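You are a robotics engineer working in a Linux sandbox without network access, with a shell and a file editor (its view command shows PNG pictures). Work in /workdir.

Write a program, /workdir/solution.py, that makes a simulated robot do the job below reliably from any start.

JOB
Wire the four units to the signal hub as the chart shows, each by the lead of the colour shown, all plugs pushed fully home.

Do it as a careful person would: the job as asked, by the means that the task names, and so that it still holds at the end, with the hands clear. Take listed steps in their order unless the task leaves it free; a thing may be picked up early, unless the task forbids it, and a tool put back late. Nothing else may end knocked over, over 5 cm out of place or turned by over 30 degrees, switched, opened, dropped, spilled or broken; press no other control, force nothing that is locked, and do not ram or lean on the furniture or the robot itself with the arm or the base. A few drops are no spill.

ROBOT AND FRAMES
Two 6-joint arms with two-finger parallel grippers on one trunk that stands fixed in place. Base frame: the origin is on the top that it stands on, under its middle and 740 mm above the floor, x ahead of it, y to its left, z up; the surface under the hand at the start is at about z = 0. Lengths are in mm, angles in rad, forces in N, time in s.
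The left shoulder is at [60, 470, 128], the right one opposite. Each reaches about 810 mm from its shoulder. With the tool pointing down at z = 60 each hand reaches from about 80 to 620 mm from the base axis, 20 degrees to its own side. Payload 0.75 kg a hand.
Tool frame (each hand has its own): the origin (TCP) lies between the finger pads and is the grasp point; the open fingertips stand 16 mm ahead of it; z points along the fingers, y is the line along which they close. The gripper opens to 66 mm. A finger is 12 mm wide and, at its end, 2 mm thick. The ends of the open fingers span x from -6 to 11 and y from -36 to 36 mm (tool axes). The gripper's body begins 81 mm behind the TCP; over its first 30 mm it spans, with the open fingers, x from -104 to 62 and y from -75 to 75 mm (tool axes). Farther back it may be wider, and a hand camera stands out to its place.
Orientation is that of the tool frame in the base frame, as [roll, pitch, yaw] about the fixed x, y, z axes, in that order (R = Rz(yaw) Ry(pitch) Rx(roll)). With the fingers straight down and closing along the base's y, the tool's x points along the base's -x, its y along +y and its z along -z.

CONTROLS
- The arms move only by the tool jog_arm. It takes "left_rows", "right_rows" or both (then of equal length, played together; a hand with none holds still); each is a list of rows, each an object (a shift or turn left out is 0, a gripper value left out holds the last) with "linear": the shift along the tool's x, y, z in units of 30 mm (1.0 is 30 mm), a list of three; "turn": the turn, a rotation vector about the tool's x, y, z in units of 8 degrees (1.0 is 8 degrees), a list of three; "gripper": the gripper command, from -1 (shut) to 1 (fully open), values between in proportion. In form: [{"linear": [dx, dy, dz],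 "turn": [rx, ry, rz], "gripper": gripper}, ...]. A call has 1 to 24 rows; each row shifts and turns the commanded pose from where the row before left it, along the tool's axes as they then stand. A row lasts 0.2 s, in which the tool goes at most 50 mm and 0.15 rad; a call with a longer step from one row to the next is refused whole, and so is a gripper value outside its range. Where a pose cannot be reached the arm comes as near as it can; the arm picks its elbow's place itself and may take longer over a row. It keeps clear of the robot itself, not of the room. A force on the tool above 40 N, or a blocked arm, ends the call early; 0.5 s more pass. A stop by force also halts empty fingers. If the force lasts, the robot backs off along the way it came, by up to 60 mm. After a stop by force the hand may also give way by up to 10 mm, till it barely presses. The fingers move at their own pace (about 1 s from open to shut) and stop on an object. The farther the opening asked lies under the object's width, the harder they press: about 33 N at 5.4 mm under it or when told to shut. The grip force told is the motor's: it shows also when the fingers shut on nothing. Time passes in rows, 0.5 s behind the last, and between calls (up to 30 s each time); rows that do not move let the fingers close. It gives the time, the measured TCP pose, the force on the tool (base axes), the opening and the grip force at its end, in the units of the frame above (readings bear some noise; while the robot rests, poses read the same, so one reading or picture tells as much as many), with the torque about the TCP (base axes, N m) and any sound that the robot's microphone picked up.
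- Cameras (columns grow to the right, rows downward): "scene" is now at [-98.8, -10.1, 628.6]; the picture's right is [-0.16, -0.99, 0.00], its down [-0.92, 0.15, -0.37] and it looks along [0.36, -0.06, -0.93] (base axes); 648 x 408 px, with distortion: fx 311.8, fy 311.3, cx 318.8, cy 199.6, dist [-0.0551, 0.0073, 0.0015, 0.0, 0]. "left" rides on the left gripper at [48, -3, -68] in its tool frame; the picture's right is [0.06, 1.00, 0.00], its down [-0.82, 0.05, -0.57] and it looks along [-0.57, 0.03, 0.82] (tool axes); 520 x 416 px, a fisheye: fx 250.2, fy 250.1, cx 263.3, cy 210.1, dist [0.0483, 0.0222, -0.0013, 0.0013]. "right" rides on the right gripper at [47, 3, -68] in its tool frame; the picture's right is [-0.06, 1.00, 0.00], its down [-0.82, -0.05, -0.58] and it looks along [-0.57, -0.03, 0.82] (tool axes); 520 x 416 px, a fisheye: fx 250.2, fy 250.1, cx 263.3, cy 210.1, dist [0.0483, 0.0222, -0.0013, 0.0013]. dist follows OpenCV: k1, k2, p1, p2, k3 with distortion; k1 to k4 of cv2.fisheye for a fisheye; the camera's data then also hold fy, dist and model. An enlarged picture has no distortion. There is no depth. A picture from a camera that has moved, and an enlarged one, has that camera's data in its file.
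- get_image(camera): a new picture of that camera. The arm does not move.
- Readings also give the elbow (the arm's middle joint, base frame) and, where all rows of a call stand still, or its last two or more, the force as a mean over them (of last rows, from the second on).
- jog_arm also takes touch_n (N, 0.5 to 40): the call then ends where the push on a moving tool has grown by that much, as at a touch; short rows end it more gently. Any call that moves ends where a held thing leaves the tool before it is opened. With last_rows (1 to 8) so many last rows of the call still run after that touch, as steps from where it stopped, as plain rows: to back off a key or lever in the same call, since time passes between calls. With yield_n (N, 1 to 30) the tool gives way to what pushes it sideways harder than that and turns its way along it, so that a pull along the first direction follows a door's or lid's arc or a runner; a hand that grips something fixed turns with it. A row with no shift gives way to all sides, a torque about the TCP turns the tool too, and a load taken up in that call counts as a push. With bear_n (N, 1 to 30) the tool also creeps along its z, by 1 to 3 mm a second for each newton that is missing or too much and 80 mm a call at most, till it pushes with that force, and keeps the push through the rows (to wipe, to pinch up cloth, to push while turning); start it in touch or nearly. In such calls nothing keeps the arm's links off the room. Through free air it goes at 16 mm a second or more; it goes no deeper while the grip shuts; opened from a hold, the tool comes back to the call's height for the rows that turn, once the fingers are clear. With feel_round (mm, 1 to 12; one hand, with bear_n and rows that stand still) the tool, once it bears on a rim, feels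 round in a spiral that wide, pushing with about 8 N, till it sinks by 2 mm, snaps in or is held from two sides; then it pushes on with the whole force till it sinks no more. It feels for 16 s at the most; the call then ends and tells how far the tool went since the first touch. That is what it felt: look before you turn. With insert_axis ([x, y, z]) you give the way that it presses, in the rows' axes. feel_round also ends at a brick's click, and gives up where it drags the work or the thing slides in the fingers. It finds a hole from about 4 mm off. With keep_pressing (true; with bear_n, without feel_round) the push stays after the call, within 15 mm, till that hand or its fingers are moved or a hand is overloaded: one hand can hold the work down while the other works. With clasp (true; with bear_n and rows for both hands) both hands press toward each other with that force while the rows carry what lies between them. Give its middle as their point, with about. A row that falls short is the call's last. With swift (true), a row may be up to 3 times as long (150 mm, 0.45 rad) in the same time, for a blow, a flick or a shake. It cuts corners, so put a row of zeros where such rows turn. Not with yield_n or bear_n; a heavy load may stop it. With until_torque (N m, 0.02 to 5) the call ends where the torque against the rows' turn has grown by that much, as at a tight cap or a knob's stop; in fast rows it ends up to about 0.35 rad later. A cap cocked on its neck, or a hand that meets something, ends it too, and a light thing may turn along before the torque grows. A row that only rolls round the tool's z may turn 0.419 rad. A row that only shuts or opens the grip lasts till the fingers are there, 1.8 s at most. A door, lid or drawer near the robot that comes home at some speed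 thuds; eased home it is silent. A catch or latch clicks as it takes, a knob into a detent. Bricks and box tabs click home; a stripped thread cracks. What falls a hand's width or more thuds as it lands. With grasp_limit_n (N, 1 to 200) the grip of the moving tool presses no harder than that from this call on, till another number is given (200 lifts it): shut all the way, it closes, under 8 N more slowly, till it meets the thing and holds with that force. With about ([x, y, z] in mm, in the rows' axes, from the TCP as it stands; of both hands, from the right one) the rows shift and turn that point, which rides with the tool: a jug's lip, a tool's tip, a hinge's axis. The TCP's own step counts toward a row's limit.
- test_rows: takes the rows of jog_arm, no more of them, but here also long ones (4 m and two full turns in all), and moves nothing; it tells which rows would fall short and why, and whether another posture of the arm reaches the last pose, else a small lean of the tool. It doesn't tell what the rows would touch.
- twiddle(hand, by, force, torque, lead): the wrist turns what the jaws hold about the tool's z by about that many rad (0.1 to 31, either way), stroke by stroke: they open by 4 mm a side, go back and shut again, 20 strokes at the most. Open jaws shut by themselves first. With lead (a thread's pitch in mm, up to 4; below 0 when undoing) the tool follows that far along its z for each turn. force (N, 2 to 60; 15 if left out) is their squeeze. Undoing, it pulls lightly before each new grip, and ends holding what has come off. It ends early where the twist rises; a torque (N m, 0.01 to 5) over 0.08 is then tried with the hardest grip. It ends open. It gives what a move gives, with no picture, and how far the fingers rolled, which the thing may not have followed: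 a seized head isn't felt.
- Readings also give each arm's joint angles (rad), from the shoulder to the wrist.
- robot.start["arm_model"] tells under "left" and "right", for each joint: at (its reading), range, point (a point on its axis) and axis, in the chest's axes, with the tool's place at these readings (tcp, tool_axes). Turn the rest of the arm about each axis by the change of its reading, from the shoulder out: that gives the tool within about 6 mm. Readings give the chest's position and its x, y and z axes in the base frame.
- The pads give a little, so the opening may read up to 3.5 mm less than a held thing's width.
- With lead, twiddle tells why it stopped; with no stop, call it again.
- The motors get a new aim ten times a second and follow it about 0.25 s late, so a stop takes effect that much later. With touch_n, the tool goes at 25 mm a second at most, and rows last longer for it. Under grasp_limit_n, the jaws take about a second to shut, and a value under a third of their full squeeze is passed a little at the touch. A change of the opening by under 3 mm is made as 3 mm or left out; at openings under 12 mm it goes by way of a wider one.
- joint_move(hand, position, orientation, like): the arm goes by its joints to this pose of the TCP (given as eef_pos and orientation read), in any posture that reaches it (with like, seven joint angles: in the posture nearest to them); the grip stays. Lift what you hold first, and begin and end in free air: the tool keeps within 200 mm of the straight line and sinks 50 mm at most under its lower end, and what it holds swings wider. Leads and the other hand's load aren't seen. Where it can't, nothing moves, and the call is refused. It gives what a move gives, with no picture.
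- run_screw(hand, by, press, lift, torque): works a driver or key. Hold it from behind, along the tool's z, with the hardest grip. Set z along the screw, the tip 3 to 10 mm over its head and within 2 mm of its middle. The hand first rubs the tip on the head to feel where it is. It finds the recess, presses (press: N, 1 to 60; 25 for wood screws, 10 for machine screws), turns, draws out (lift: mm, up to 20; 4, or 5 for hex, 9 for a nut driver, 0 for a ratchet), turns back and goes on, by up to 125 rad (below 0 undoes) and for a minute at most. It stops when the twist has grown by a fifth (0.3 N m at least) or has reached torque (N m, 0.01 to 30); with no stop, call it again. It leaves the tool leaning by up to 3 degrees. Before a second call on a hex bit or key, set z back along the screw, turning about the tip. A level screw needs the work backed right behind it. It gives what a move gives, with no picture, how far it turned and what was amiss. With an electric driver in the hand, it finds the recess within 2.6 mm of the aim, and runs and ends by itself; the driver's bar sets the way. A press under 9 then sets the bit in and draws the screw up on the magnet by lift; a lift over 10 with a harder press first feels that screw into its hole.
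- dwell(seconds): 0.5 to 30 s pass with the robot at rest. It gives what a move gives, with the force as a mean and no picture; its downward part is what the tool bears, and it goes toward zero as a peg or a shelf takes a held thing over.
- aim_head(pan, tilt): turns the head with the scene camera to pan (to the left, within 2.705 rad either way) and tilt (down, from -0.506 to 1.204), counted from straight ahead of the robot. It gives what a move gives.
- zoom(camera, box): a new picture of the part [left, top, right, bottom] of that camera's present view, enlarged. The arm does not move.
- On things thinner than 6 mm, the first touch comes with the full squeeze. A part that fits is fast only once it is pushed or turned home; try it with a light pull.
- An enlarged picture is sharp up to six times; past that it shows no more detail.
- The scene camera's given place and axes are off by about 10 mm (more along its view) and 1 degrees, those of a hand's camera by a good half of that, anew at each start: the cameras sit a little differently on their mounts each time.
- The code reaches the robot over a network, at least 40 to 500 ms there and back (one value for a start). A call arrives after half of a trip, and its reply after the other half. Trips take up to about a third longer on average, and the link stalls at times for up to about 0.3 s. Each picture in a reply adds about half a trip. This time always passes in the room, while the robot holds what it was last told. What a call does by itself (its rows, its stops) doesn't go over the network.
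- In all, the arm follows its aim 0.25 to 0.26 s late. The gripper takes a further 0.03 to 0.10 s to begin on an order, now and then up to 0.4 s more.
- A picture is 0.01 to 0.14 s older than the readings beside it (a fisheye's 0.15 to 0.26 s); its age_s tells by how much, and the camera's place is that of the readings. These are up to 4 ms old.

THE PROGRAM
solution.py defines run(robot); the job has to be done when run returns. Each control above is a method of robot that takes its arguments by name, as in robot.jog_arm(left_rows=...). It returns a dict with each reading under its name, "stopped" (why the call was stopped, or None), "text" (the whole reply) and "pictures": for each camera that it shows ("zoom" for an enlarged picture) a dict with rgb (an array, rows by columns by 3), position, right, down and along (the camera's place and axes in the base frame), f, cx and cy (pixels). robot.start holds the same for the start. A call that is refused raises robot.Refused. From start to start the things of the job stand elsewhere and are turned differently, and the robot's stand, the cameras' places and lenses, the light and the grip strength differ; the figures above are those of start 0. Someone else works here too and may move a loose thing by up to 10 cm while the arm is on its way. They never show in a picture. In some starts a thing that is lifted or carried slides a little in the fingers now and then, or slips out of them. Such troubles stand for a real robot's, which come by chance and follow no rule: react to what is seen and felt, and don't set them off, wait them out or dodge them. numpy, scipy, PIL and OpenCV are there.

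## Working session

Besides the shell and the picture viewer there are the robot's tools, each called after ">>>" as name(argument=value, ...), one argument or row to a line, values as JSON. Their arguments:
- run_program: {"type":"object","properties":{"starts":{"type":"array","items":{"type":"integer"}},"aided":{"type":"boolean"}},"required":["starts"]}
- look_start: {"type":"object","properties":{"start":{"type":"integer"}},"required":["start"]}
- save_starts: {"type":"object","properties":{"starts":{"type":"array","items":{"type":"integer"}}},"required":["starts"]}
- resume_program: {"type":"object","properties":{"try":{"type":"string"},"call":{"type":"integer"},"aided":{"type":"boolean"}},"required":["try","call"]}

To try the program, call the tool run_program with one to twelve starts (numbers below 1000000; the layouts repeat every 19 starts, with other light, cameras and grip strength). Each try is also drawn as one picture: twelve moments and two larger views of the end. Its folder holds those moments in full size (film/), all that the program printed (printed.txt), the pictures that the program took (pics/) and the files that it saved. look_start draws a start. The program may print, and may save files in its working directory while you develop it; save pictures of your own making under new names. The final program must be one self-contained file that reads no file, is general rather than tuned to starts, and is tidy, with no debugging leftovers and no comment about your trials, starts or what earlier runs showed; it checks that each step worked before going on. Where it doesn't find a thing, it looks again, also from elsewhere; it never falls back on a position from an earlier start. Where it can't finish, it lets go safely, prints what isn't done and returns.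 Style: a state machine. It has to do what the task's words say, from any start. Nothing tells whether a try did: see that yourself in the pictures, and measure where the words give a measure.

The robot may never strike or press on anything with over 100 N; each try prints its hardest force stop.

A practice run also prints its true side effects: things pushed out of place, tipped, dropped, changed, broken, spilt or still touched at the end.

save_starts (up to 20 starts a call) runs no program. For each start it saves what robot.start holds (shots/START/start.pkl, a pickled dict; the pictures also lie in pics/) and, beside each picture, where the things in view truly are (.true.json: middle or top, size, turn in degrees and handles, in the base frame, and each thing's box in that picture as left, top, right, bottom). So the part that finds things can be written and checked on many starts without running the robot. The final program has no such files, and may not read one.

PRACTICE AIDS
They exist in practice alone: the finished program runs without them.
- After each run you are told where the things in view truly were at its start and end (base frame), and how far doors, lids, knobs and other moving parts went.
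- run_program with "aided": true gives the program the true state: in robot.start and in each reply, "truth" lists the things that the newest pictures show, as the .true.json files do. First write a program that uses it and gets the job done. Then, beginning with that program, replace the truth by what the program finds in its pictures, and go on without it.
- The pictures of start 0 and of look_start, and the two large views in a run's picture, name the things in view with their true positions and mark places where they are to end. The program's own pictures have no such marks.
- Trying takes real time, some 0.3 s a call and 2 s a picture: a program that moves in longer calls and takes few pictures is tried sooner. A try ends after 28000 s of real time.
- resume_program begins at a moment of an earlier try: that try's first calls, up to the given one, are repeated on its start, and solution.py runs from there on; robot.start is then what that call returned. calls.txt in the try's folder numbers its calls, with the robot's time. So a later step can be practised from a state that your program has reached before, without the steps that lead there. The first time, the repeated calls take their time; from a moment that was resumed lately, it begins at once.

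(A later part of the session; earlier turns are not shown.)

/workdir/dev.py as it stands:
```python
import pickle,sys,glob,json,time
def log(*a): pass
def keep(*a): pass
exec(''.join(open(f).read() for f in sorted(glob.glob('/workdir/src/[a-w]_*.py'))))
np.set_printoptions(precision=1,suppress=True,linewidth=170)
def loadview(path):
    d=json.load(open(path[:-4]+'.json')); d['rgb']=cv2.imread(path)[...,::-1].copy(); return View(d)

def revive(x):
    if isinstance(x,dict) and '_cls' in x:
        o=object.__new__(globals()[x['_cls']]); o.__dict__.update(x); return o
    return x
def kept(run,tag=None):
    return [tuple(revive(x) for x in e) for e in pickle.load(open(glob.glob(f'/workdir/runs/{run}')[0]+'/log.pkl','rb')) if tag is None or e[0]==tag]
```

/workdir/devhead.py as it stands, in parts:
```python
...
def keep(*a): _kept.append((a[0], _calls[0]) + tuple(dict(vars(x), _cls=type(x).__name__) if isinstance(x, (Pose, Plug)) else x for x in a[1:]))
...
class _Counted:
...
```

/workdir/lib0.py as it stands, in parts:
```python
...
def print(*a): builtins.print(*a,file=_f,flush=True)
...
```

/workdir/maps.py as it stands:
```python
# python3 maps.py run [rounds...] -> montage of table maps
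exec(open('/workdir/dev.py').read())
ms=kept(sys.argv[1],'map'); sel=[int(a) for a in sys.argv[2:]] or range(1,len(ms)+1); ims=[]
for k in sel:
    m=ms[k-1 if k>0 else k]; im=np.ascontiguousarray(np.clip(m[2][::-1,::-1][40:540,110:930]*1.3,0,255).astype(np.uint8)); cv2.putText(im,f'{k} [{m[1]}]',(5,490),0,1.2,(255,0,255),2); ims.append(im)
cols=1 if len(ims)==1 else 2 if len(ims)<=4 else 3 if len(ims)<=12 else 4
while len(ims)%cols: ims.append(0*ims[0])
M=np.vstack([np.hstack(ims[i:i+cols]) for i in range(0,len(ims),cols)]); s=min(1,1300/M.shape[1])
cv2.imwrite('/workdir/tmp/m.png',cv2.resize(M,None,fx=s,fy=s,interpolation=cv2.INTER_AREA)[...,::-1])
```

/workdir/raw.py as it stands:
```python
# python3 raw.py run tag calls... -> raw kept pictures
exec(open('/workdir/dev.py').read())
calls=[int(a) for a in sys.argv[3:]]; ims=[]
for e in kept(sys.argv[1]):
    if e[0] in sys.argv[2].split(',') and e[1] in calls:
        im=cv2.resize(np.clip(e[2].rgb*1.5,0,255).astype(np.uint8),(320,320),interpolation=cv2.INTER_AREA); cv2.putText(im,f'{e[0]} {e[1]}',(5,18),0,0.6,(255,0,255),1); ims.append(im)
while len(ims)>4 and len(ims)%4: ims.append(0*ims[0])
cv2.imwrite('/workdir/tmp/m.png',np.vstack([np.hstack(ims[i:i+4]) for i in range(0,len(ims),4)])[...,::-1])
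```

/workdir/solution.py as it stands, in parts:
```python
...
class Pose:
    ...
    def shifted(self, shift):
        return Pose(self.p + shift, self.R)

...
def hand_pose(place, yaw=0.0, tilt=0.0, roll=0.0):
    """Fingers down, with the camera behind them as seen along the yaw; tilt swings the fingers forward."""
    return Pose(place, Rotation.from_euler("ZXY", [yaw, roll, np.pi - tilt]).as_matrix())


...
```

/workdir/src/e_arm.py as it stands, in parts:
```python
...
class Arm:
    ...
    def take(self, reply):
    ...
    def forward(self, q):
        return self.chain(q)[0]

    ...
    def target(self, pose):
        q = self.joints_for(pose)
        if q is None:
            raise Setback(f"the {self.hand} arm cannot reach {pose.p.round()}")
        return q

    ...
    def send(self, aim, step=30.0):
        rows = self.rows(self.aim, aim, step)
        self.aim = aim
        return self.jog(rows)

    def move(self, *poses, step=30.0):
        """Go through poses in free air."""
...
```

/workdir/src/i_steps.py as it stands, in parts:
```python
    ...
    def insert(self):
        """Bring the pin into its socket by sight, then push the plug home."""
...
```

View /workdir/tmp/m.png

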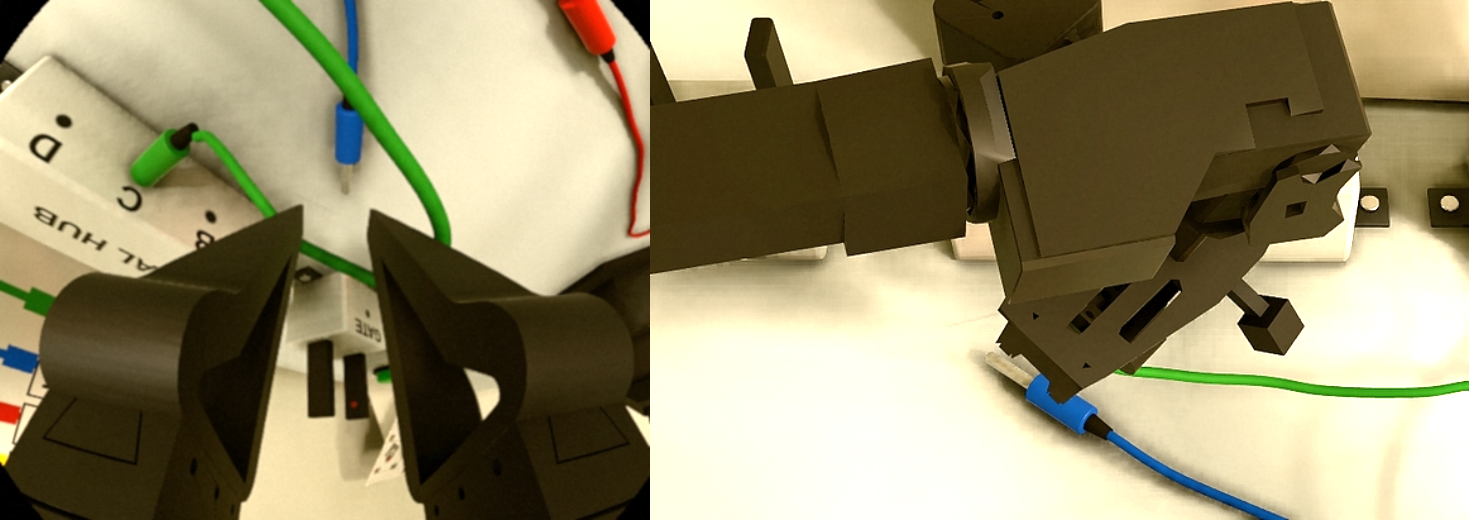

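```bash
cd /workdir && awk -F'[][]' '$2>=365 && $2<=440' runs/027_start29/out.txt | grep -E "TASK|SETB|REPLY|plugs green|lying|grip" | sed -e 's/Plug(colour=//g; s/array//g'| cut -c1-190; python3 raw.py 027_start29 lying 376 385 411 503; cp tmp/m.png tmp/m1.png; python3 maps.py 027_start29 6 7 8 9 10 11; python3 -c "
import cv2,numpy as np
a=cv2.imread('tmp/m1.png');b=cv2.imread('tmp/m.png')
cv2.imwrite('tmp/m.png',np.vstack([a,b[:,:1280]]))"; awk -F'[][]' '$2>=690 && $2<=820' runs/027_start36/out.txt | grep -E "TASK|SETB|REPLY|BIAS|held|moved|F10|F8" | sed -e 's/Plug(colour=//g; s/array//g'| cut -c1-150
```

```text
[366]    REPLY None ['heard: snap']
[372] plugs green [(1.39, [410.0, -331.0], 1), (1.11, [217.0, 6.0], -102)]
[372] TASK left 'green', centre=([217. ,   6.5,   7.5]), axis=([-0.2, -1. ,  0. ])) Grasp(tilt=22.0, roll=0.0, skew=0.0, ahead=-12.0) 2 None
[376] SETBACK the green plug points the other way
[381] plugs green [(1.38, [410.0, -332.0], 1), (1.11, [217.0, 6.0], -102)]
[381] TASK left 'green', centre=([217. ,   6.5,   7.5]), axis=([0.2, 1. , 0. ])) Grasp(tilt=22.0, roll=0.0, skew=-30.0, ahead=5.0) 2 None
[385] SETBACK the green plug points the other way
[390] plugs green [(1.39, [410.0, -331.0], 1), (1.13, [216.0, 6.0], -102)]
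[390] TASK left 'green', centre=([258.9,  68.9,   3.3]), axis=([-0.8,  0.5,  0. ])) Grasp(tilt=24.0, roll=0.0, skew=0.0, ahead=-55.0) None 'green', centre=([285. , -57.4,   7.5]), axis=([ 0.
[400] grip 0.0 True
[400] SETBACK the fingers are 0.0 mm apart and do not hold what they should
[406] plugs green [(1.4, [410.0, -331.0], 1), (1.09, [216.0, 6.0], -102)]
[406] TASK left 'green', centre=([217. ,   6.5,   7.5]), axis=([-0.2, -1. ,  0. ])) Grasp(tilt=22.0, roll=0.0, skew=-30.0, ahead=-12.0) 2 None
[411] SETBACK the green plug points the other way
[416] plugs green [(1.39, [410.0, -331.0], 1), (1.1, [216.0, 6.0], -100)]
[416] TASK right 'green', centre=([257.1,  71.7,   3.3]), axis=([-0.8,  0.6,  0. ])) Grasp(tilt=24.0, roll=0.0, skew=0.0, ahead=-55.0) None 'green', centre=([285. , -57.4,   7.5]), axis=([0.
[426] grip 1.8 True
[429] SETBACK the fingers are 1.4 mm apart and do not hold what they should
[434] plugs green [(1.4, [410.0, -331.0], -1), (1.39, [214.0, -2.0], 95), (0.92, [407.0, -196.0], -1)]
[434] TASK right 'green', centre=([214. ,  -2.5,   7.5]), axis=([-0.1,  1. ,  0. ])) Grasp(tilt=22.0, roll=0.0, skew=-15.0, ahead=-7.0) 2 None
[438] lying [210.2   0.3  11.9] 89.57 -12.66 moved [-3.8  2.8  4.4]
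[703] step 1.8 F8.0 2.8 [1.6 2. ] [-9.1  2.  -1. ]
[704] step 1.8 F10.0 3.0 [1.6 2.3] [-11.6  -1.3  -0.8]
[713] socket moved False
[718] socket moved False
[733] step 1.8 F8.0 3.1 [ 1.1 -0. ] [-9.9  1.8  1.1]
[734] step 1.8 F10.0 3.1 [ 1.1 -0. ] [-11.1   2.2   1.8]
[745] socket moved False
[754] held [-3.1  0.1 12.2] [-31.3  -0.   48.5] 52.16
[754] socket moved False
[775] step 1.8 F8.0 3.7 [2.2 3.5] [-11.7  -4.7   5.4]
[776] step 1.8 F10.0 3.7 [2.2 2.4] [-13.5  -8.2   4.5]
[789] socket moved False
[797] held [-3.1  0.1 12.1] [-31.3  -0.1  48.4] 52.15
[797] socket moved False
[813] step 1.8 F8.0 3.5 [1.7 0.7] [-10.   -0.7   0.9]
[814] step 1.8 F10.0 3.5 [1.5 0.7] [-12.6  -0.9   2.7]
[817] SETBACK the pin does not find the socket
```

View /workdir/tmp/m.png

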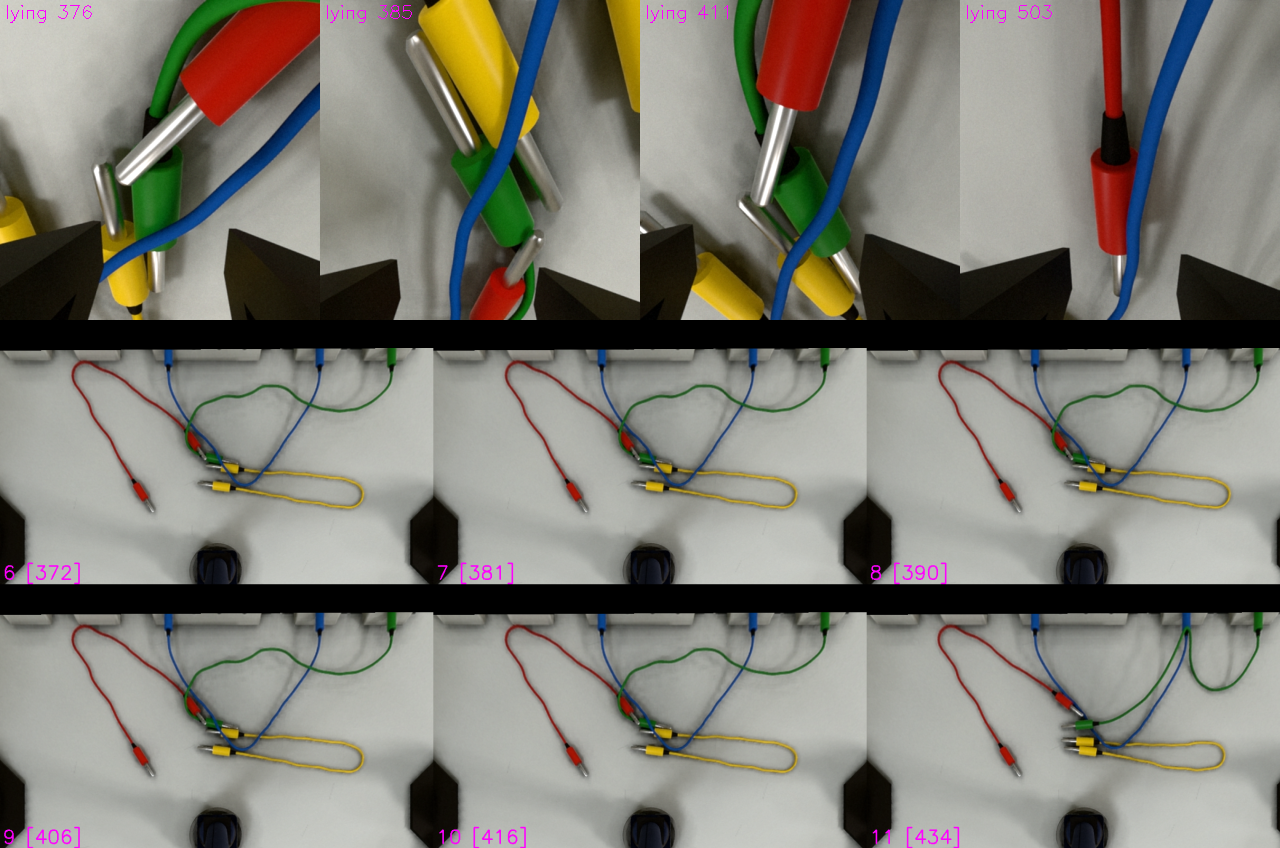

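```bash
cd /workdir && cp -r src src_bak3 && cat ed.py && cat > tmp/body.py <<'E'
def run(robot):
    job = Job(_Counted(robot))
    np.set_printoptions(precision=4)
    arm = job.arms[1]
    park = hand_pose([230.0, -430.0, 280.0])
    test = hand_pose([300.0, -100.0, 120.0], 0, 0.38)
    def probe(tag):
        for d in (1, -1):
            arm.move(test.shifted(np.array([-30, 30, 30]) * d)); arm.move(test); arm.take(robot.dwell(seconds=0.5))
            print(tag, d, arm.aim - arm.q)
    probe('start')
    arm.move(park); arm.take(robot.dwell(seconds=0.5)); print('park', arm.aim - arm.q)
    for k in range(2):
        aim = arm.forward(arm.aim)
        r = robot.joint_move(hand='right', position=aim.p.tolist(), orientation=Rotation.from_matrix(aim.R).as_euler('xyz').tolist(), like=np.insert(arm.aim, 2, 0.0).tolist())
        arm.take(r); print([l for l in r['text'].split('\n') if not l.startswith(('left_', 'right_', 'chest', 'head '))]); print('after', arm.aim - arm.q)
        probe('synced')
        arm.move(park)
        robot.jog_arm(right_rows=[{'linear': [0.3, 0.2, 0], 'turn': [0.2, 0.1, 0]}])
E
python3 build.py dev tmp/body.py; tail -30 solution.py | head -12; cat build.py
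```

```text
def sub(f,a,b):
    f='/workdir/src/'+f; s=open(f).read(); assert s.count(a)==1,(f,a,s.count(a)); open(f,'w').write(s.replace(a,b))
def between(f,a,b,new):
    f='/workdir/src/'+f; s=open(f).read(); i=s.index(a); j=s.index(b,i) if b else len(s); open(f,'w').write(s[:i]+new+s[j:])
1810 lines
    job.rig = Rig(*d['rig']); job.wanted, job.entered, job.home, job.pressed, job.rounds = d['wanted'], d['entered'], d['home'], Counter(d['pressed']), d['rounds']
    job.head = _make(View, d['head']); job.head_fix = _make(Pose, d['fix'])
    for a, e in zip(job.arms, d['arms']): a.offsets, a.mount, a.aim, a.lens = e['offsets'], _make(Pose, e['mount']), e['aim'], _make(View, e['lens'])
    return job.choose

def run(robot):
    job = Job(_Counted(robot))
    np.set_printoptions(precision=4)
    arm = job.arms[1]
    park = hand_pose([230.0, -430.0, 280.0])
    test = hand_pose([300.0, -100.0, 120.0], 0, 0.38)
    def probe(tag):
import sys,glob,re
# python3 build.py final | dev [experiment.py]
src=''.join(open(f).read() for f in sorted(glob.glob('src/[a-w]_*.py')))
if sys.argv[1]=='final':
    src=''.join(l for l in src.splitlines(True) if not l.rstrip().endswith('# dev'))
else:
    src+='\n'+open('devhead.py').read()
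    for f in sys.argv[2:]: src+='\n'+open(f).read()
    src+='''
_run = run
def run(robot):
    try: _run(_Counted(robot))
    except (Exception, _Enough): _lines[0] = 0; log(traceback.format_exc()); print(traceback.format_exc()[-400:])
    finally: pickle.dump(_kept, open('log.pkl', 'wb'))
'''
compile(src,'solution.py','exec'); open('solution.py','w').write(src); print(len(src.splitlines()),'lines')
```

>>> run_program(
  starts=[31],
)

```text
start 31: the program ran to its end; ended at 40 s after 26 calls; force stops 0; side effects: none; picture: runs/029_start31/film.png
truly, at the start (base frame, mm): yellow jack lead middle [205.0, -271.0, 3.0]; yellow jack plug middle [142.0, -123.0, 8.0], turned 26.0 degrees; yellow jack plug middle [185.0, -112.0, 8.0], turned 21.0 degrees; red jack lead middle [153.0, 233.0, 3.0]; red jack plug middle [103.0, 80.0, 8.0], turned 166.0 degrees; red jack plug middle [147.0, 72.0, 8.0], turned -6.0 degrees; blue jack lead middle [296.0, -347.0, 3.0]; blue jack plug middle [263.0, -194.0, 8.0], turned -170.0 degrees; blue jack plug middle [306.0, -185.0, 8.0], turned -179.0 degrees; green jack lead middle [312.0, 246.0, 3.0]; green jack plug middle [249.0, 103.0, 8.0], turned 151.0 degrees; green jack plug middle [290.0, 85.0, 8.0], turned -22.0 degrees; wiring chart middle [561.0, -58.0, 133.0], turned -90.0 degrees
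truly, at the end (base frame, mm): yellow jack lead middle [205.0, -271.0, 3.0]; yellow jack plug middle [142.0, -123.0, 8.0], turned 26.0 degrees; yellow jack plug middle [185.0, -112.0, 8.0], turned 21.0 degrees; red jack lead middle [153.0, 233.0, 3.0]; red jack plug middle [103.0, 80.0, 8.0], turned 166.0 degrees; red jack plug middle [147.0, 72.0, 8.0], turned -6.0 degrees; blue jack lead middle [296.0, -347.0, 3.0]; blue jack plug middle [263.0, -194.0, 8.0], turned -170.0 degrees; blue jack plug middle [306.0, -185.0, 8.0], turned -179.0 degrees; green jack lead middle [312.0, 246.0, 3.0]; green jack plug middle [249.0, 103.0, 8.0], turned 151.0 degrees; green jack plug middle [290.0, 85.0, 8.0], turned -22.0 degrees; wiring chart middle [561.0, -58.0, 133.0], turned -90.0 degrees
start 1 [-0.0003 -0.0171  0.0028  0.0004 -0.0021 -0.0068]
start -1 [-0.0037 -0.0118 -0.0102  0.0038  0.0027 -0.0074]
park [ 0.0098  0.0006 -0.0141 -0.0099  0.0095  0.0092]
['time: 12.7']
after [-0.0004  0.0023 -0.015  -0.001   0.0058  0.001 ]
synced 1 [ 0.0013 -0.0269 -0.0006 -0.0057 -0.0028  0.001 ]
synced -1 [-0.0005 -0.0245  0.0001 -0.0032 -0.004   0.0057]
['time: 26.8']
after [-0.0052  0.0002 -0.0105  0.0027 -0.0027 -0.0029]
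synced 1 [ 0.0054 -0.0269 -0.0034 -0.005  -0.0007  0.0007]
synced -1 [ 0.0085 -0.0218 -0.0218  0.      0.0161  0.0014]
```

```bash
cd /workdir && cat > tmp/body.py <<'E'
def run(robot):
    job = Job(robot)
    np.set_printoptions(precision=1)
    arm = job.arms[1]
    park = hand_pose([230.0, -430.0, 280.0])
    test = hand_pose([300.0, -100.0, 120.0], 0, 0.38)
    def probe(tag):
        q0 = arm.target(test); out = []
        arm.move(test)
        for d in (1, -1, 1, -1):
            arm.send(q0 + 0.06 * d, 10.0); arm.send(q0 + 0.02 * d, 3.0); arm.send(q0, 2.0); arm.take(robot.dwell(seconds=0.5))
            out.append((arm.aim - arm.q) * 1e3)
        print(tag, np.mean(out, 0), (out[0] - out[1]) / 2, (out[2] - out[3]) / 2)
    probe('start')
    probe('start')
    for k in range(6):
        arm.move(park)
        robot.jog_arm(right_rows=[{'linear': [0.3 * (-1) ** (k // 2), 0.2, 0], 'turn': [0.2, 0.1 * (-1) ** (k // 2), 0]}])
        aim = arm.forward(arm.aim)
        r = robot.joint_move(hand='right', position=aim.p.tolist(), orientation=Rotation.from_matrix(aim.R).as_euler('xyz').tolist(), like=np.insert(arm.aim, 2, 0.0).tolist())
        arm.take(r); print('   after', (arm.aim - arm.q) * 1e3)
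        if k % 2: arm.aim = arm.q.copy()
        probe('measured' if k % 2 else 'given')
E
python3 build.py dev tmp/body.py
```

```text
1814 lines
```

>>> run_program(
  starts=[31],
)

```text
start 31: the program ran to its end; ended at 373 s after 154 calls; force stops 0; side effects: none; picture: runs/030_start31/film.png
truly, at the start (base frame, mm): yellow jack lead middle [205.0, -271.0, 3.0]; yellow jack plug middle [142.0, -123.0, 8.0], turned 26.0 degrees; yellow jack plug middle [185.0, -112.0, 8.0], turned 21.0 degrees; red jack lead middle [153.0, 233.0, 3.0]; red jack plug middle [103.0, 80.0, 8.0], turned 166.0 degrees; red jack plug middle [147.0, 72.0, 8.0], turned -6.0 degrees; blue jack lead middle [296.0, -347.0, 3.0]; blue jack plug middle [263.0, -194.0, 8.0], turned -170.0 degrees; blue jack plug middle [306.0, -185.0, 8.0], turned -179.0 degrees; green jack lead middle [312.0, 246.0, 3.0]; green jack plug middle [249.0, 103.0, 8.0], turned 151.0 degrees; green jack plug middle [290.0, 85.0, 8.0], turned -22.0 degrees; wiring chart middle [561.0, -58.0, 133.0], turned -90.0 degrees
truly, at the end (base frame, mm): yellow jack lead middle [205.0, -271.0, 3.0]; yellow jack plug middle [142.0, -123.0, 8.0], turned 26.0 degrees; yellow jack plug middle [185.0, -112.0, 8.0], turned 21.0 degrees; red jack lead middle [153.0, 233.0, 3.0]; red jack plug middle [103.0, 80.0, 8.0], turned 166.0 degrees; red jack plug middle [147.0, 72.0, 8.0], turned -6.0 degrees; blue jack lead middle [296.0, -347.0, 3.0]; blue jack plug middle [263.0, -194.0, 8.0], turned -170.0 degrees; blue jack plug middle [306.0, -185.0, 8.0], turned -179.0 degrees; green jack lead middle [312.0, 246.0, 3.0]; green jack plug middle [249.0, 103.0, 8.0], turned 151.0 degrees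; green jack plug middle [290.0, 85.0, 8.0], turned -22.0 degrees; wiring chart middle [561.0, -58.0, 133.0], turned -90.0 degrees
start [-0.4 -3.1 -1.7  2.4 -0.4 -2.5] [ -1.1 -12.3  -3.   -5.7  -5.2   2.2] [ -1.4 -12.5   0.4  -3.6  -5.6   2. ]
start [ 0.1 -4.5 -4.7  4.3  0.4 -4.3] [-4.5 -8.3 -9.  -1.   1.7 -4.8] [ -2.9 -14.1  -1.5  -1.6  -2.9  -2. ]
   after [  3.3  -0.7 -14.1  -1.3  -6.5   1.4]
given [  1.2 -16.8  -7.4  -2.1  -0.9   0. ] [ -1.1 -14.3  -0.   -5.5  -5.    2.7] [ -4.1 -13.3  -4.2  -1.2  -3.3  -5.7]
   after [ -2.4  -3.6 -13.4   1.1  -6.9  -3.7]
measured [  2.3 -10.7   6.9  17.3  -5.8  -1. ] [ -1.3 -12.4  -3.1  -4.8  -5.    2.7] [ -3.6 -10.3  -7.8  -2.3  -3.8   1.2]
   after [-3.8 -8.5  0.6  5.6  6.5  1.1]
given [ -0.5 -16.8  -7.7  -0.2  -0.2  -3.2] [-2.5 -8.9 -6.6 -1.6  0.9 -0.1] [-2.8 -8.6 -7.3  1.3 -2.3 -3.3]
   after [ -7.6 -10.2   1.    7.8   4.3  -7.4]
measured [ -7.1  -4.1 -11.8  -2.    0.8  -6.7] [ -3.6 -12.3  -4.6   0.7  -3.   -1.7] [ -1.1 -13.7  -3.5  -1.3  -3.5  -0.5]
   after [ -5.3  -0.6 -16.9   5.6  -5.4  -3.6]
given [ -0.1 -17.4  -7.9  -0.9  -0.3  -1. ] [ -4.3 -10.7  -9.    0.2  -0.5  -5.9] [ -2.6 -12.9  -2.3  -1.8  -2.7  -1.9]
   after [-10.    0.4 -15.8   7.9  -6.   -8.6]
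measured [  5.1 -10.6  11.5   9.4  -6.    5.8] [ -1.2 -12.3  -5.3  -1.4  -3.5   0.1] [ -3.5 -12.7  -2.7  -0.9  -3.   -2.4]
```

```bash
cd /workdir && cat > tmp/body.py <<'E'
def run(robot):
    job = Job(robot)
    def probe(tag, arm, places):
        for x, y in places:
            test = hand_pose([x, arm.side * y, 90.0], 0, 0.38)
            q0 = arm.target(test)
            arm.move(test)
            for d in (1, -1):
                arm.send(q0 - 0.06 * d, 10.0)
                rows = arm.rows(arm.aim, q0 - 0.02 * d, 3.0) + arm.rows(q0 - 0.02 * d, q0, 2.0); arm.aim = q0; arm.jog(rows)
                keep('probe', tag, arm.hand, x, y, d, arm.aim - arm.q, np.array(arm.lag(q0)), np.linalg.norm((test.p - arm.pivots[1])[:2]), q0)
    for arm in job.arms: job.park(arm)
    for arm in job.arms:
        probe('start', arm, [(220, 320), (220, 30)])
        job.park(arm)
        aim = arm.forward(arm.aim)
        arm.take(robot.joint_move(hand=arm.hand, position=aim.p.tolist(), orientation=Rotation.from_matrix(aim.R).as_euler('xyz').tolist(), like=np.insert(arm.aim, 2, 0.0).tolist()))
        probe('true', arm, [(220, 320), (220, 180), (220, 30), (220, -60)])
        job.park(arm)
E
python3 build.py dev tmp/body.py
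```

```text
1810 lines
```

>>> run_program(
  starts=[0,1,2,3,4],
)

```text
start 0: the program ran to its end; ended at 240 s after 80 calls; force stops 0; side effects: none; picture: runs/031_start0/film.png
truly, at the start (base frame, mm): yellow jack lead middle [112.0, -227.0, 3.0]; yellow jack plug middle [92.0, -68.0, 8.0], turned 9.0 degrees; yellow jack plug middle [136.0, -68.0, 8.0], turned 4.0 degrees; red jack lead middle [109.0, 231.0, 3.0]; red jack plug middle [73.0, 74.0, 8.0], turned 171.0 degrees; red jack plug middle [117.0, 70.0, 8.0], turned -1.0 degrees; blue jack lead middle [272.0, -205.0, 3.0]; blue jack plug middle [218.0, -61.0, 8.0], turned -158.0 degrees; blue jack plug middle [258.0, -42.0, 8.0], turned 175.0 degrees; green jack lead middle [183.0, 240.0, 3.0]; green jack plug middle [170.0, 80.0, 8.0], turned 171.0 degrees; green jack plug middle [214.0, 82.0, 8.0], turned 6.0 degrees; wiring chart middle [496.0, -45.0, 133.0], turned -87.0 degrees
truly, at the end (base frame, mm): yellow jack lead middle [112.0, -227.0, 3.0]; yellow jack plug middle [92.0, -68.0, 8.0], turned 9.0 degrees; yellow jack plug middle [136.0, -68.0, 8.0], turned 4.0 degrees; red jack lead middle [109.0, 231.0, 3.0]; red jack plug middle [73.0, 74.0, 8.0], turned 171.0 degrees; red jack plug middle [117.0, 70.0, 8.0], turned -1.0 degrees; blue jack lead middle [272.0, -205.0, 3.0]; blue jack plug middle [218.0, -61.0, 8.0], turned -158.0 degrees; blue jack plug middle [258.0, -42.0, 8.0], turned 175.0 degrees; green jack lead middle [183.0, 241.0, 3.0]; green jack plug middle [168.0, 81.0, 8.0], turned 18.0 degrees; green jack plug middle [214.0, 82.0, 8.0], turned 6.0 degrees; output hub middle [200.0, 625.0, 25.0], turned -90.0 degrees; three-armed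 cover middle [321.0, 680.0, 9.0], turned -90.0 degrees; large bearing middle [115.0, 670.0, 5.0], turned 180.0 degrees; lobed disc middle [200.0, 726.0, 9.0], turned -73.0 degrees

start 1: the program ran to its end; ended at 227 s after 80 calls; force stops 0; side effects: none; picture: runs/031_start1/film.png
truly, at the start (base frame, mm): yellow jack lead middle [127.0, -172.0, 3.0]; yellow jack plug middle [179.0, -20.0, 8.0], turned -16.0 degrees; yellow jack plug middle [218.0, -40.0, 8.0], turned -21.0 degrees; red jack lead middle [207.0, 310.0, 3.0]; red jack plug middle [164.0, 154.0, 8.0], turned 169.0 degrees; red jack plug middle [208.0, 149.0, 8.0], turned -3.0 degrees; blue jack lead middle [323.0, -293.0, 3.0]; blue jack plug middle [300.0, -134.0, 8.0], turned 174.0 degrees; blue jack plug middle [344.0, -134.0, 8.0], turned 158.0 degrees; green jack lead middle [313.0, 345.0, 3.0]; green jack plug middle [330.0, 185.0, 8.0], turned -178.0 degrees; green jack plug middle [373.0, 196.0, 8.0], turned 17.0 degrees; wiring chart middle [595.0, 71.0, 133.0], turned -91.0 degrees
truly, at the end (base frame, mm): yellow jack lead middle [127.0, -172.0, 3.0]; yellow jack plug middle [179.0, -20.0, 8.0], turned -16.0 degrees; yellow jack plug middle [218.0, -40.0, 8.0], turned -21.0 degrees; red jack lead middle [207.0, 310.0, 3.0]; red jack plug middle [164.0, 154.0, 8.0], turned 169.0 degrees; red jack plug middle [208.0, 149.0, 8.0], turned -3.0 degrees; blue jack lead middle [323.0, -293.0, 3.0]; blue jack plug middle [300.0, -134.0, 8.0], turned 174.0 degrees; blue jack plug middle [344.0, -134.0, 8.0], turned 158.0 degrees; green jack lead middle [313.0, 345.0, 3.0]; green jack plug middle [330.0, 185.0, 8.0], turned -178.0 degrees; green jack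 plug middle [373.0, 196.0, 8.0], turned 17.0 degrees; output hub middle [300.0, 625.0, 25.0], turned -90.0 degrees; large bearing middle [215.0, 670.0, 5.0], turned 180.0 degrees; lobed disc middle [300.0, 726.0, 9.0], turned -73.0 degrees; three-armed cover middle [421.0, 680.0, 9.0], turned -90.0 degrees

start 2: the program ran to its end; ended at 237 s after 80 calls; force stops 0; side effects: none; picture: runs/031_start2/film.png
truly, at the start (base frame, mm): yellow jack lead middle [97.0, -169.0, 3.0]; yellow jack plug middle [144.0, -15.0, 8.0], turned -14.0 degrees; yellow jack plug middle [184.0, -34.0, 8.0], turned -19.0 degrees; red jack lead middle [242.0, 214.0, 5.0]; red jack plug middle [139.0, 96.0, 7.0], turned -28.0 degrees; red jack plug middle [172.0, 65.0, 7.0], turned -33.0 degrees; blue jack lead middle [361.0, -180.0, 3.0]; blue jack plug middle [283.0, -49.0, 8.0], turned -146.0 degrees; blue jack plug middle [318.0, -23.0, 8.0], turned 176.0 degrees; green jack lead middle [219.0, 211.0, 4.0]; green jack plug middle [280.0, 63.0, 7.0], turned 29.0 degrees; green jack plug middle [320.0, 85.0, 7.0], turned 31.0 degrees; wiring chart middle [600.0, -11.0, 133.0], turned -91.0 degrees
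truly, at the end (base frame, mm): yellow jack lead middle [98.0, -169.0, 3.0]; yellow jack plug middle [144.0, -15.0, 8.0], turned -14.0 degrees; yellow jack plug middle [184.0, -33.0, 8.0], turned -15.0 degrees; red jack lead middle [242.0, 214.0, 5.0]; red jack plug middle [139.0, 96.0, 7.0], turned -28.0 degrees; red jack plug middle [172.0, 65.0, 7.0], turned -33.0 degrees; blue jack lead middle [361.0, -180.0, 3.0]; blue jack plug middle [283.0, -49.0, 8.0], turned -146.0 degrees; blue jack plug middle [318.0, -23.0, 8.0], turned 176.0 degrees; green jack lead middle [219.0, 211.0, 4.0]; green jack plug middle [280.0, 63.0, 7.0], turned 29.0 degrees; green jack plug middle [320.0, 85.0, 7.0], turned 31.0 degrees; output hub middle [300.0, 625.0, 25.0], turned -90.0 degrees; large bearing middle [215.0, 670.0, 5.0], turned 180.0 degrees; lobed disc middle [300.0, 726.0, 9.0], turned -73.0 degrees; three-armed cover middle [421.0, 680.0, 9.0], turned -90.0 degrees

start 3: the program ran to its end; ended at 237 s after 80 calls; force stops 0; side effects: none; picture: runs/031_start3/film.png
truly, at the start (base frame, mm): yellow jack lead middle [230.0, -168.0, 5.0]; yellow jack plug middle [156.0, -24.0, 7.0], turned -161.0 degrees; yellow jack plug middle [195.0, -13.0, 7.0], turned -164.0 degrees; red jack lead middle [150.0, 246.0, 3.0]; red jack plug middle [182.0, 89.0, 8.0], turned -164.0 degrees; red jack plug middle [224.0, 103.0, 8.0], turned 24.0 degrees; blue jack lead middle [227.0, -180.0, 4.0]; blue jack plug middle [287.0, -32.0, 8.0], turned 168.0 degrees; blue jack plug middle [323.0, -53.0, 8.0], turned -24.0 degrees; green jack lead middle [342.0, 234.0, 3.0]; green jack plug middle [287.0, 86.0, 8.0], turned 157.0 degrees; green jack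 plug middle [329.0, 72.0, 8.0], turned -18.0 degrees; wiring chart middle [615.0, 51.0, 133.0], turned -90.0 degrees
truly, at the end (base frame, mm): yellow jack lead middle [230.0, -168.0, 5.0]; yellow jack plug middle [156.0, -24.0, 7.0], turned -161.0 degrees; yellow jack plug middle [195.0, -13.0, 8.0], turned -167.0 degrees; red jack lead middle [150.0, 246.0, 3.0]; red jack plug middle [182.0, 89.0, 8.0], turned -164.0 degrees; red jack plug middle [224.0, 103.0, 8.0], turned 24.0 degrees; blue jack lead middle [227.0, -180.0, 4.0]; blue jack plug middle [287.0, -32.0, 8.0], turned 168.0 degrees; blue jack plug middle [323.0, -53.0, 8.0], turned -24.0 degrees; green jack lead middle [342.0, 234.0, 3.0]; green jack plug middle [287.0, 86.0, 8.0], turned 157.0 degrees; green jack plug middle [329.0, 72.0, 8.0], turned -18.0 degrees; output hub middle [300.0, 625.0, 25.0], turned -90.0 degrees; large bearing middle [215.0, 670.0, 5.0], turned 180.0 degrees; lobed disc middle [300.0, 726.0, 9.0], turned -73.0 degrees; three-armed cover middle [421.0, 680.0, 9.0], turned -90.0 degrees

start 4: the program ran to its end; ended at 237 s after 80 calls; force stops 0; side effects: none; picture: runs/031_start4/film.png
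truly, at the start (base frame, mm): yellow jack lead middle [217.0, -237.0, 3.0]; yellow jack plug middle [178.0, -81.0, 8.0], turned 17.0 degrees; yellow jack plug middle [221.0, -76.0, 8.0], turned 12.0 degrees; red jack lead middle [201.0, 268.0, 3.0]; red jack plug middle [145.0, 116.0, 8.0], turned 164.0 degrees; red jack plug middle [188.0, 107.0, 8.0], turned -8.0 degrees; blue jack lead middle [346.0, -210.0, 3.0]; blue jack plug middle [278.0, -68.0, 8.0], turned -158.0 degrees; blue jack plug middle [318.0, -50.0, 8.0], turned -166.0 degrees; green jack lead middle [311.0, 272.0, 3.0]; green jack plug middle [297.0, 112.0, 8.0], turned 171.0 degrees; green jack plug middle [342.0, 114.0, 8.0], turned 6.0 degrees; wiring chart middle [596.0, 15.0, 133.0], turned -89.0 degrees
truly, at the end (base frame, mm): yellow jack lead middle [217.0, -237.0, 3.0]; yellow jack plug middle [179.0, -81.0, 8.0], turned 12.0 degrees; yellow jack plug middle [221.0, -76.0, 8.0], turned 12.0 degrees; red jack lead middle [201.0, 268.0, 3.0]; red jack plug middle [145.0, 116.0, 8.0], turned 164.0 degrees; red jack plug middle [188.0, 107.0, 8.0], turned -8.0 degrees; blue jack lead middle [346.0, -210.0, 3.0]; blue jack plug middle [278.0, -68.0, 8.0], turned -158.0 degrees; blue jack plug middle [318.0, -50.0, 8.0], turned -166.0 degrees; green jack lead middle [311.0, 272.0, 3.0]; green jack plug middle [297.0, 112.0, 8.0], turned 171.0 degrees; green jack plug middle [342.0, 114.0, 8.0], turned 6.0 degrees; output hub middle [300.0, 625.0, 25.0], turned -90.0 degrees; large bearing middle [215.0, 670.0, 5.0], turned 180.0 degrees; lobed disc middle [300.0, 726.0, 9.0], turned -73.0 degrees; three-armed cover middle [421.0, 680.0, 9.0], turned -90.0 degrees
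```

```bash
cd /workdir && python3 - <<'E'
exec(open('/workdir/dev.py').read())
np.set_printoptions(precision=0)
from collections import defaultdict
D=defaultdict(list)
for s in range(5):
    ks=kept(f'031_start{s}','probe')
    for a,b in zip(ks[::2],ks[1::2]):
        D[(a[2],a[3],a[5],round(a[9]))].append((a[7]*1e3,b[7]*1e3))
for k in sorted(D):
    v=np.array(D[k]); m=v.mean(1)
    print(k,'mean',m.mean(0),'sd',m.std(0),'half',((v[:,0]-v[:,1])/2).mean(0), 'j2',m[:,1],'j3',m[:,2])
E
```

```text
('start', 'left', 30, 468) mean [-1. -8. -0.  6. -4. -6.] sd [1. 1. 1. 2. 1. 2.] half [ 4. 14.  4.  4.  5.  2.] j2 [ -8.  -8. -10.  -8.  -7.] j3 [ 1. -1.  2. -2. -1.]
('start', 'left', 320, 219) mean [ 0.  4. -4.  4.  5. -7.] sd [2. 2. 1. 1. 1. 4.] half [4. 6. 5. 3. 7. 3.] j2 [5. 3. 1. 6. 4.] j3 [-4. -3. -3. -6. -5.]
('start', 'right', 30, 468) mean [-2. -5. -2.  8. -1. -7.] sd [1. 1. 1. 2. 1. 1.] half [ 3. 14.  4.  2.  5.  2.] j2 [-5. -6. -6. -3. -6.] j3 [-2. -2. -2. -4. -2.]
('start', 'right', 320, 219) mean [ 0.  4. -4.  4.  6. -7.] sd [4. 2. 1. 3. 3. 5.] half [0. 6. 5. 3. 4. 0.] j2 [1. 4. 6. 4.] j3 [-3. -4. -4. -6.]
('start', 'right', 320, 220) mean [ 4.  5. -6.  0.  9. -4.] sd [0. 0. 0. 0. 0. 0.] half [1. 1. 8. 2. 3. 1.] j2 [5.] j3 [-6.]
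('true', 'left', -60, 554) mean [ -3. -21. -13.  -1.   1.  -3.] sd [1. 1. 1. 1. 3. 3.] half [ 3. 16.  1.  3.  4.  1.] j2 [-19. -21. -22. -20. -22.] j3 [-14. -10. -14. -13. -13.]
('true', 'left', 30, 468) mean [ -2. -17.  -9.  -2.  -1.  -3.] sd [1. 1. 2. 2. 1. 3.] half [ 3. 15.  4.  3.  5.  1.] j2 [-17. -16. -19. -15. -17.] j3 [ -8.  -9.  -6. -11.  -9.]
('true', 'left', 180, 331) mean [ -1. -10.  -7.  -3.  -1.  -0.] sd [1. 2. 2. 2. 1. 2.] half [ 3. 10.  5.  2.  4.  0.] j2 [-11. -10.  -6. -12. -11.] j3 [-7. -6. -9. -4. -9.]
('true', 'left', 320, 219) mean [ 1. -2. -8. -4. -0.  2.] sd [2. 0. 1. 2. 1. 3.] half [3. 6. 5. 3. 5. 3.] j2 [-3. -2. -3. -3. -2.] j3 [-8. -6. -8. -8. -8.]
('true', 'right', -60, 553) mean [ -4. -20. -12.  -1.   0.  -3.] sd [0. 0. 0. 0. 0. 0.] half [ 3. 20. -2.  2.  8.  2.] j2 [-20.] j3 [-12.]
('true', 'right', -60, 554) mean [ -3. -20. -13.  -2.   1.  -3.] sd [1. 2. 2. 1. 3. 1.] half [ 3. 16.  2.  1.  2.  2.] j2 [-20. -23. -17. -21.] j3 [-14. -11. -16. -11.]
('true', 'right', 30, 468) mean [ -1. -16. -10.  -2.  -0.  -2.] sd [1. 1. 2. 2. 1. 2.] half [ 3. 14.  5.  3.  5.  2.] j2 [-18. -15. -16. -16. -16.] j3 [ -8. -12.  -9. -12.  -8.]
('true', 'right', 180, 331) mean [ -0. -10.  -8.  -2.  -1.   0.] sd [1. 1. 2. 1. 2. 3.] half [ 2.  9.  4.  3.  4. -1.] j2 [ -9.  -9. -10.  -8. -12.] j3 [ -7. -11.  -7.  -7.  -9.]
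('true', 'right', 320, 219) mean [-1. -5. -7. -2. -2. -1.] sd [3. 2. 1. 2. 3. 2.] half [3. 7. 6. 3. 4. 2.] j2 [-4. -4. -7. -3.] j3 [-9. -6. -5. -8.]
('true', 'right', 320, 220) mean [ 1. -6. -8. -1. -1. -1.] sd [0. 0. 0. 0. 0. 0.] half [-3.  6.  5.  5.  0. -6.] j2 [-6.] j3 [-8.]
```

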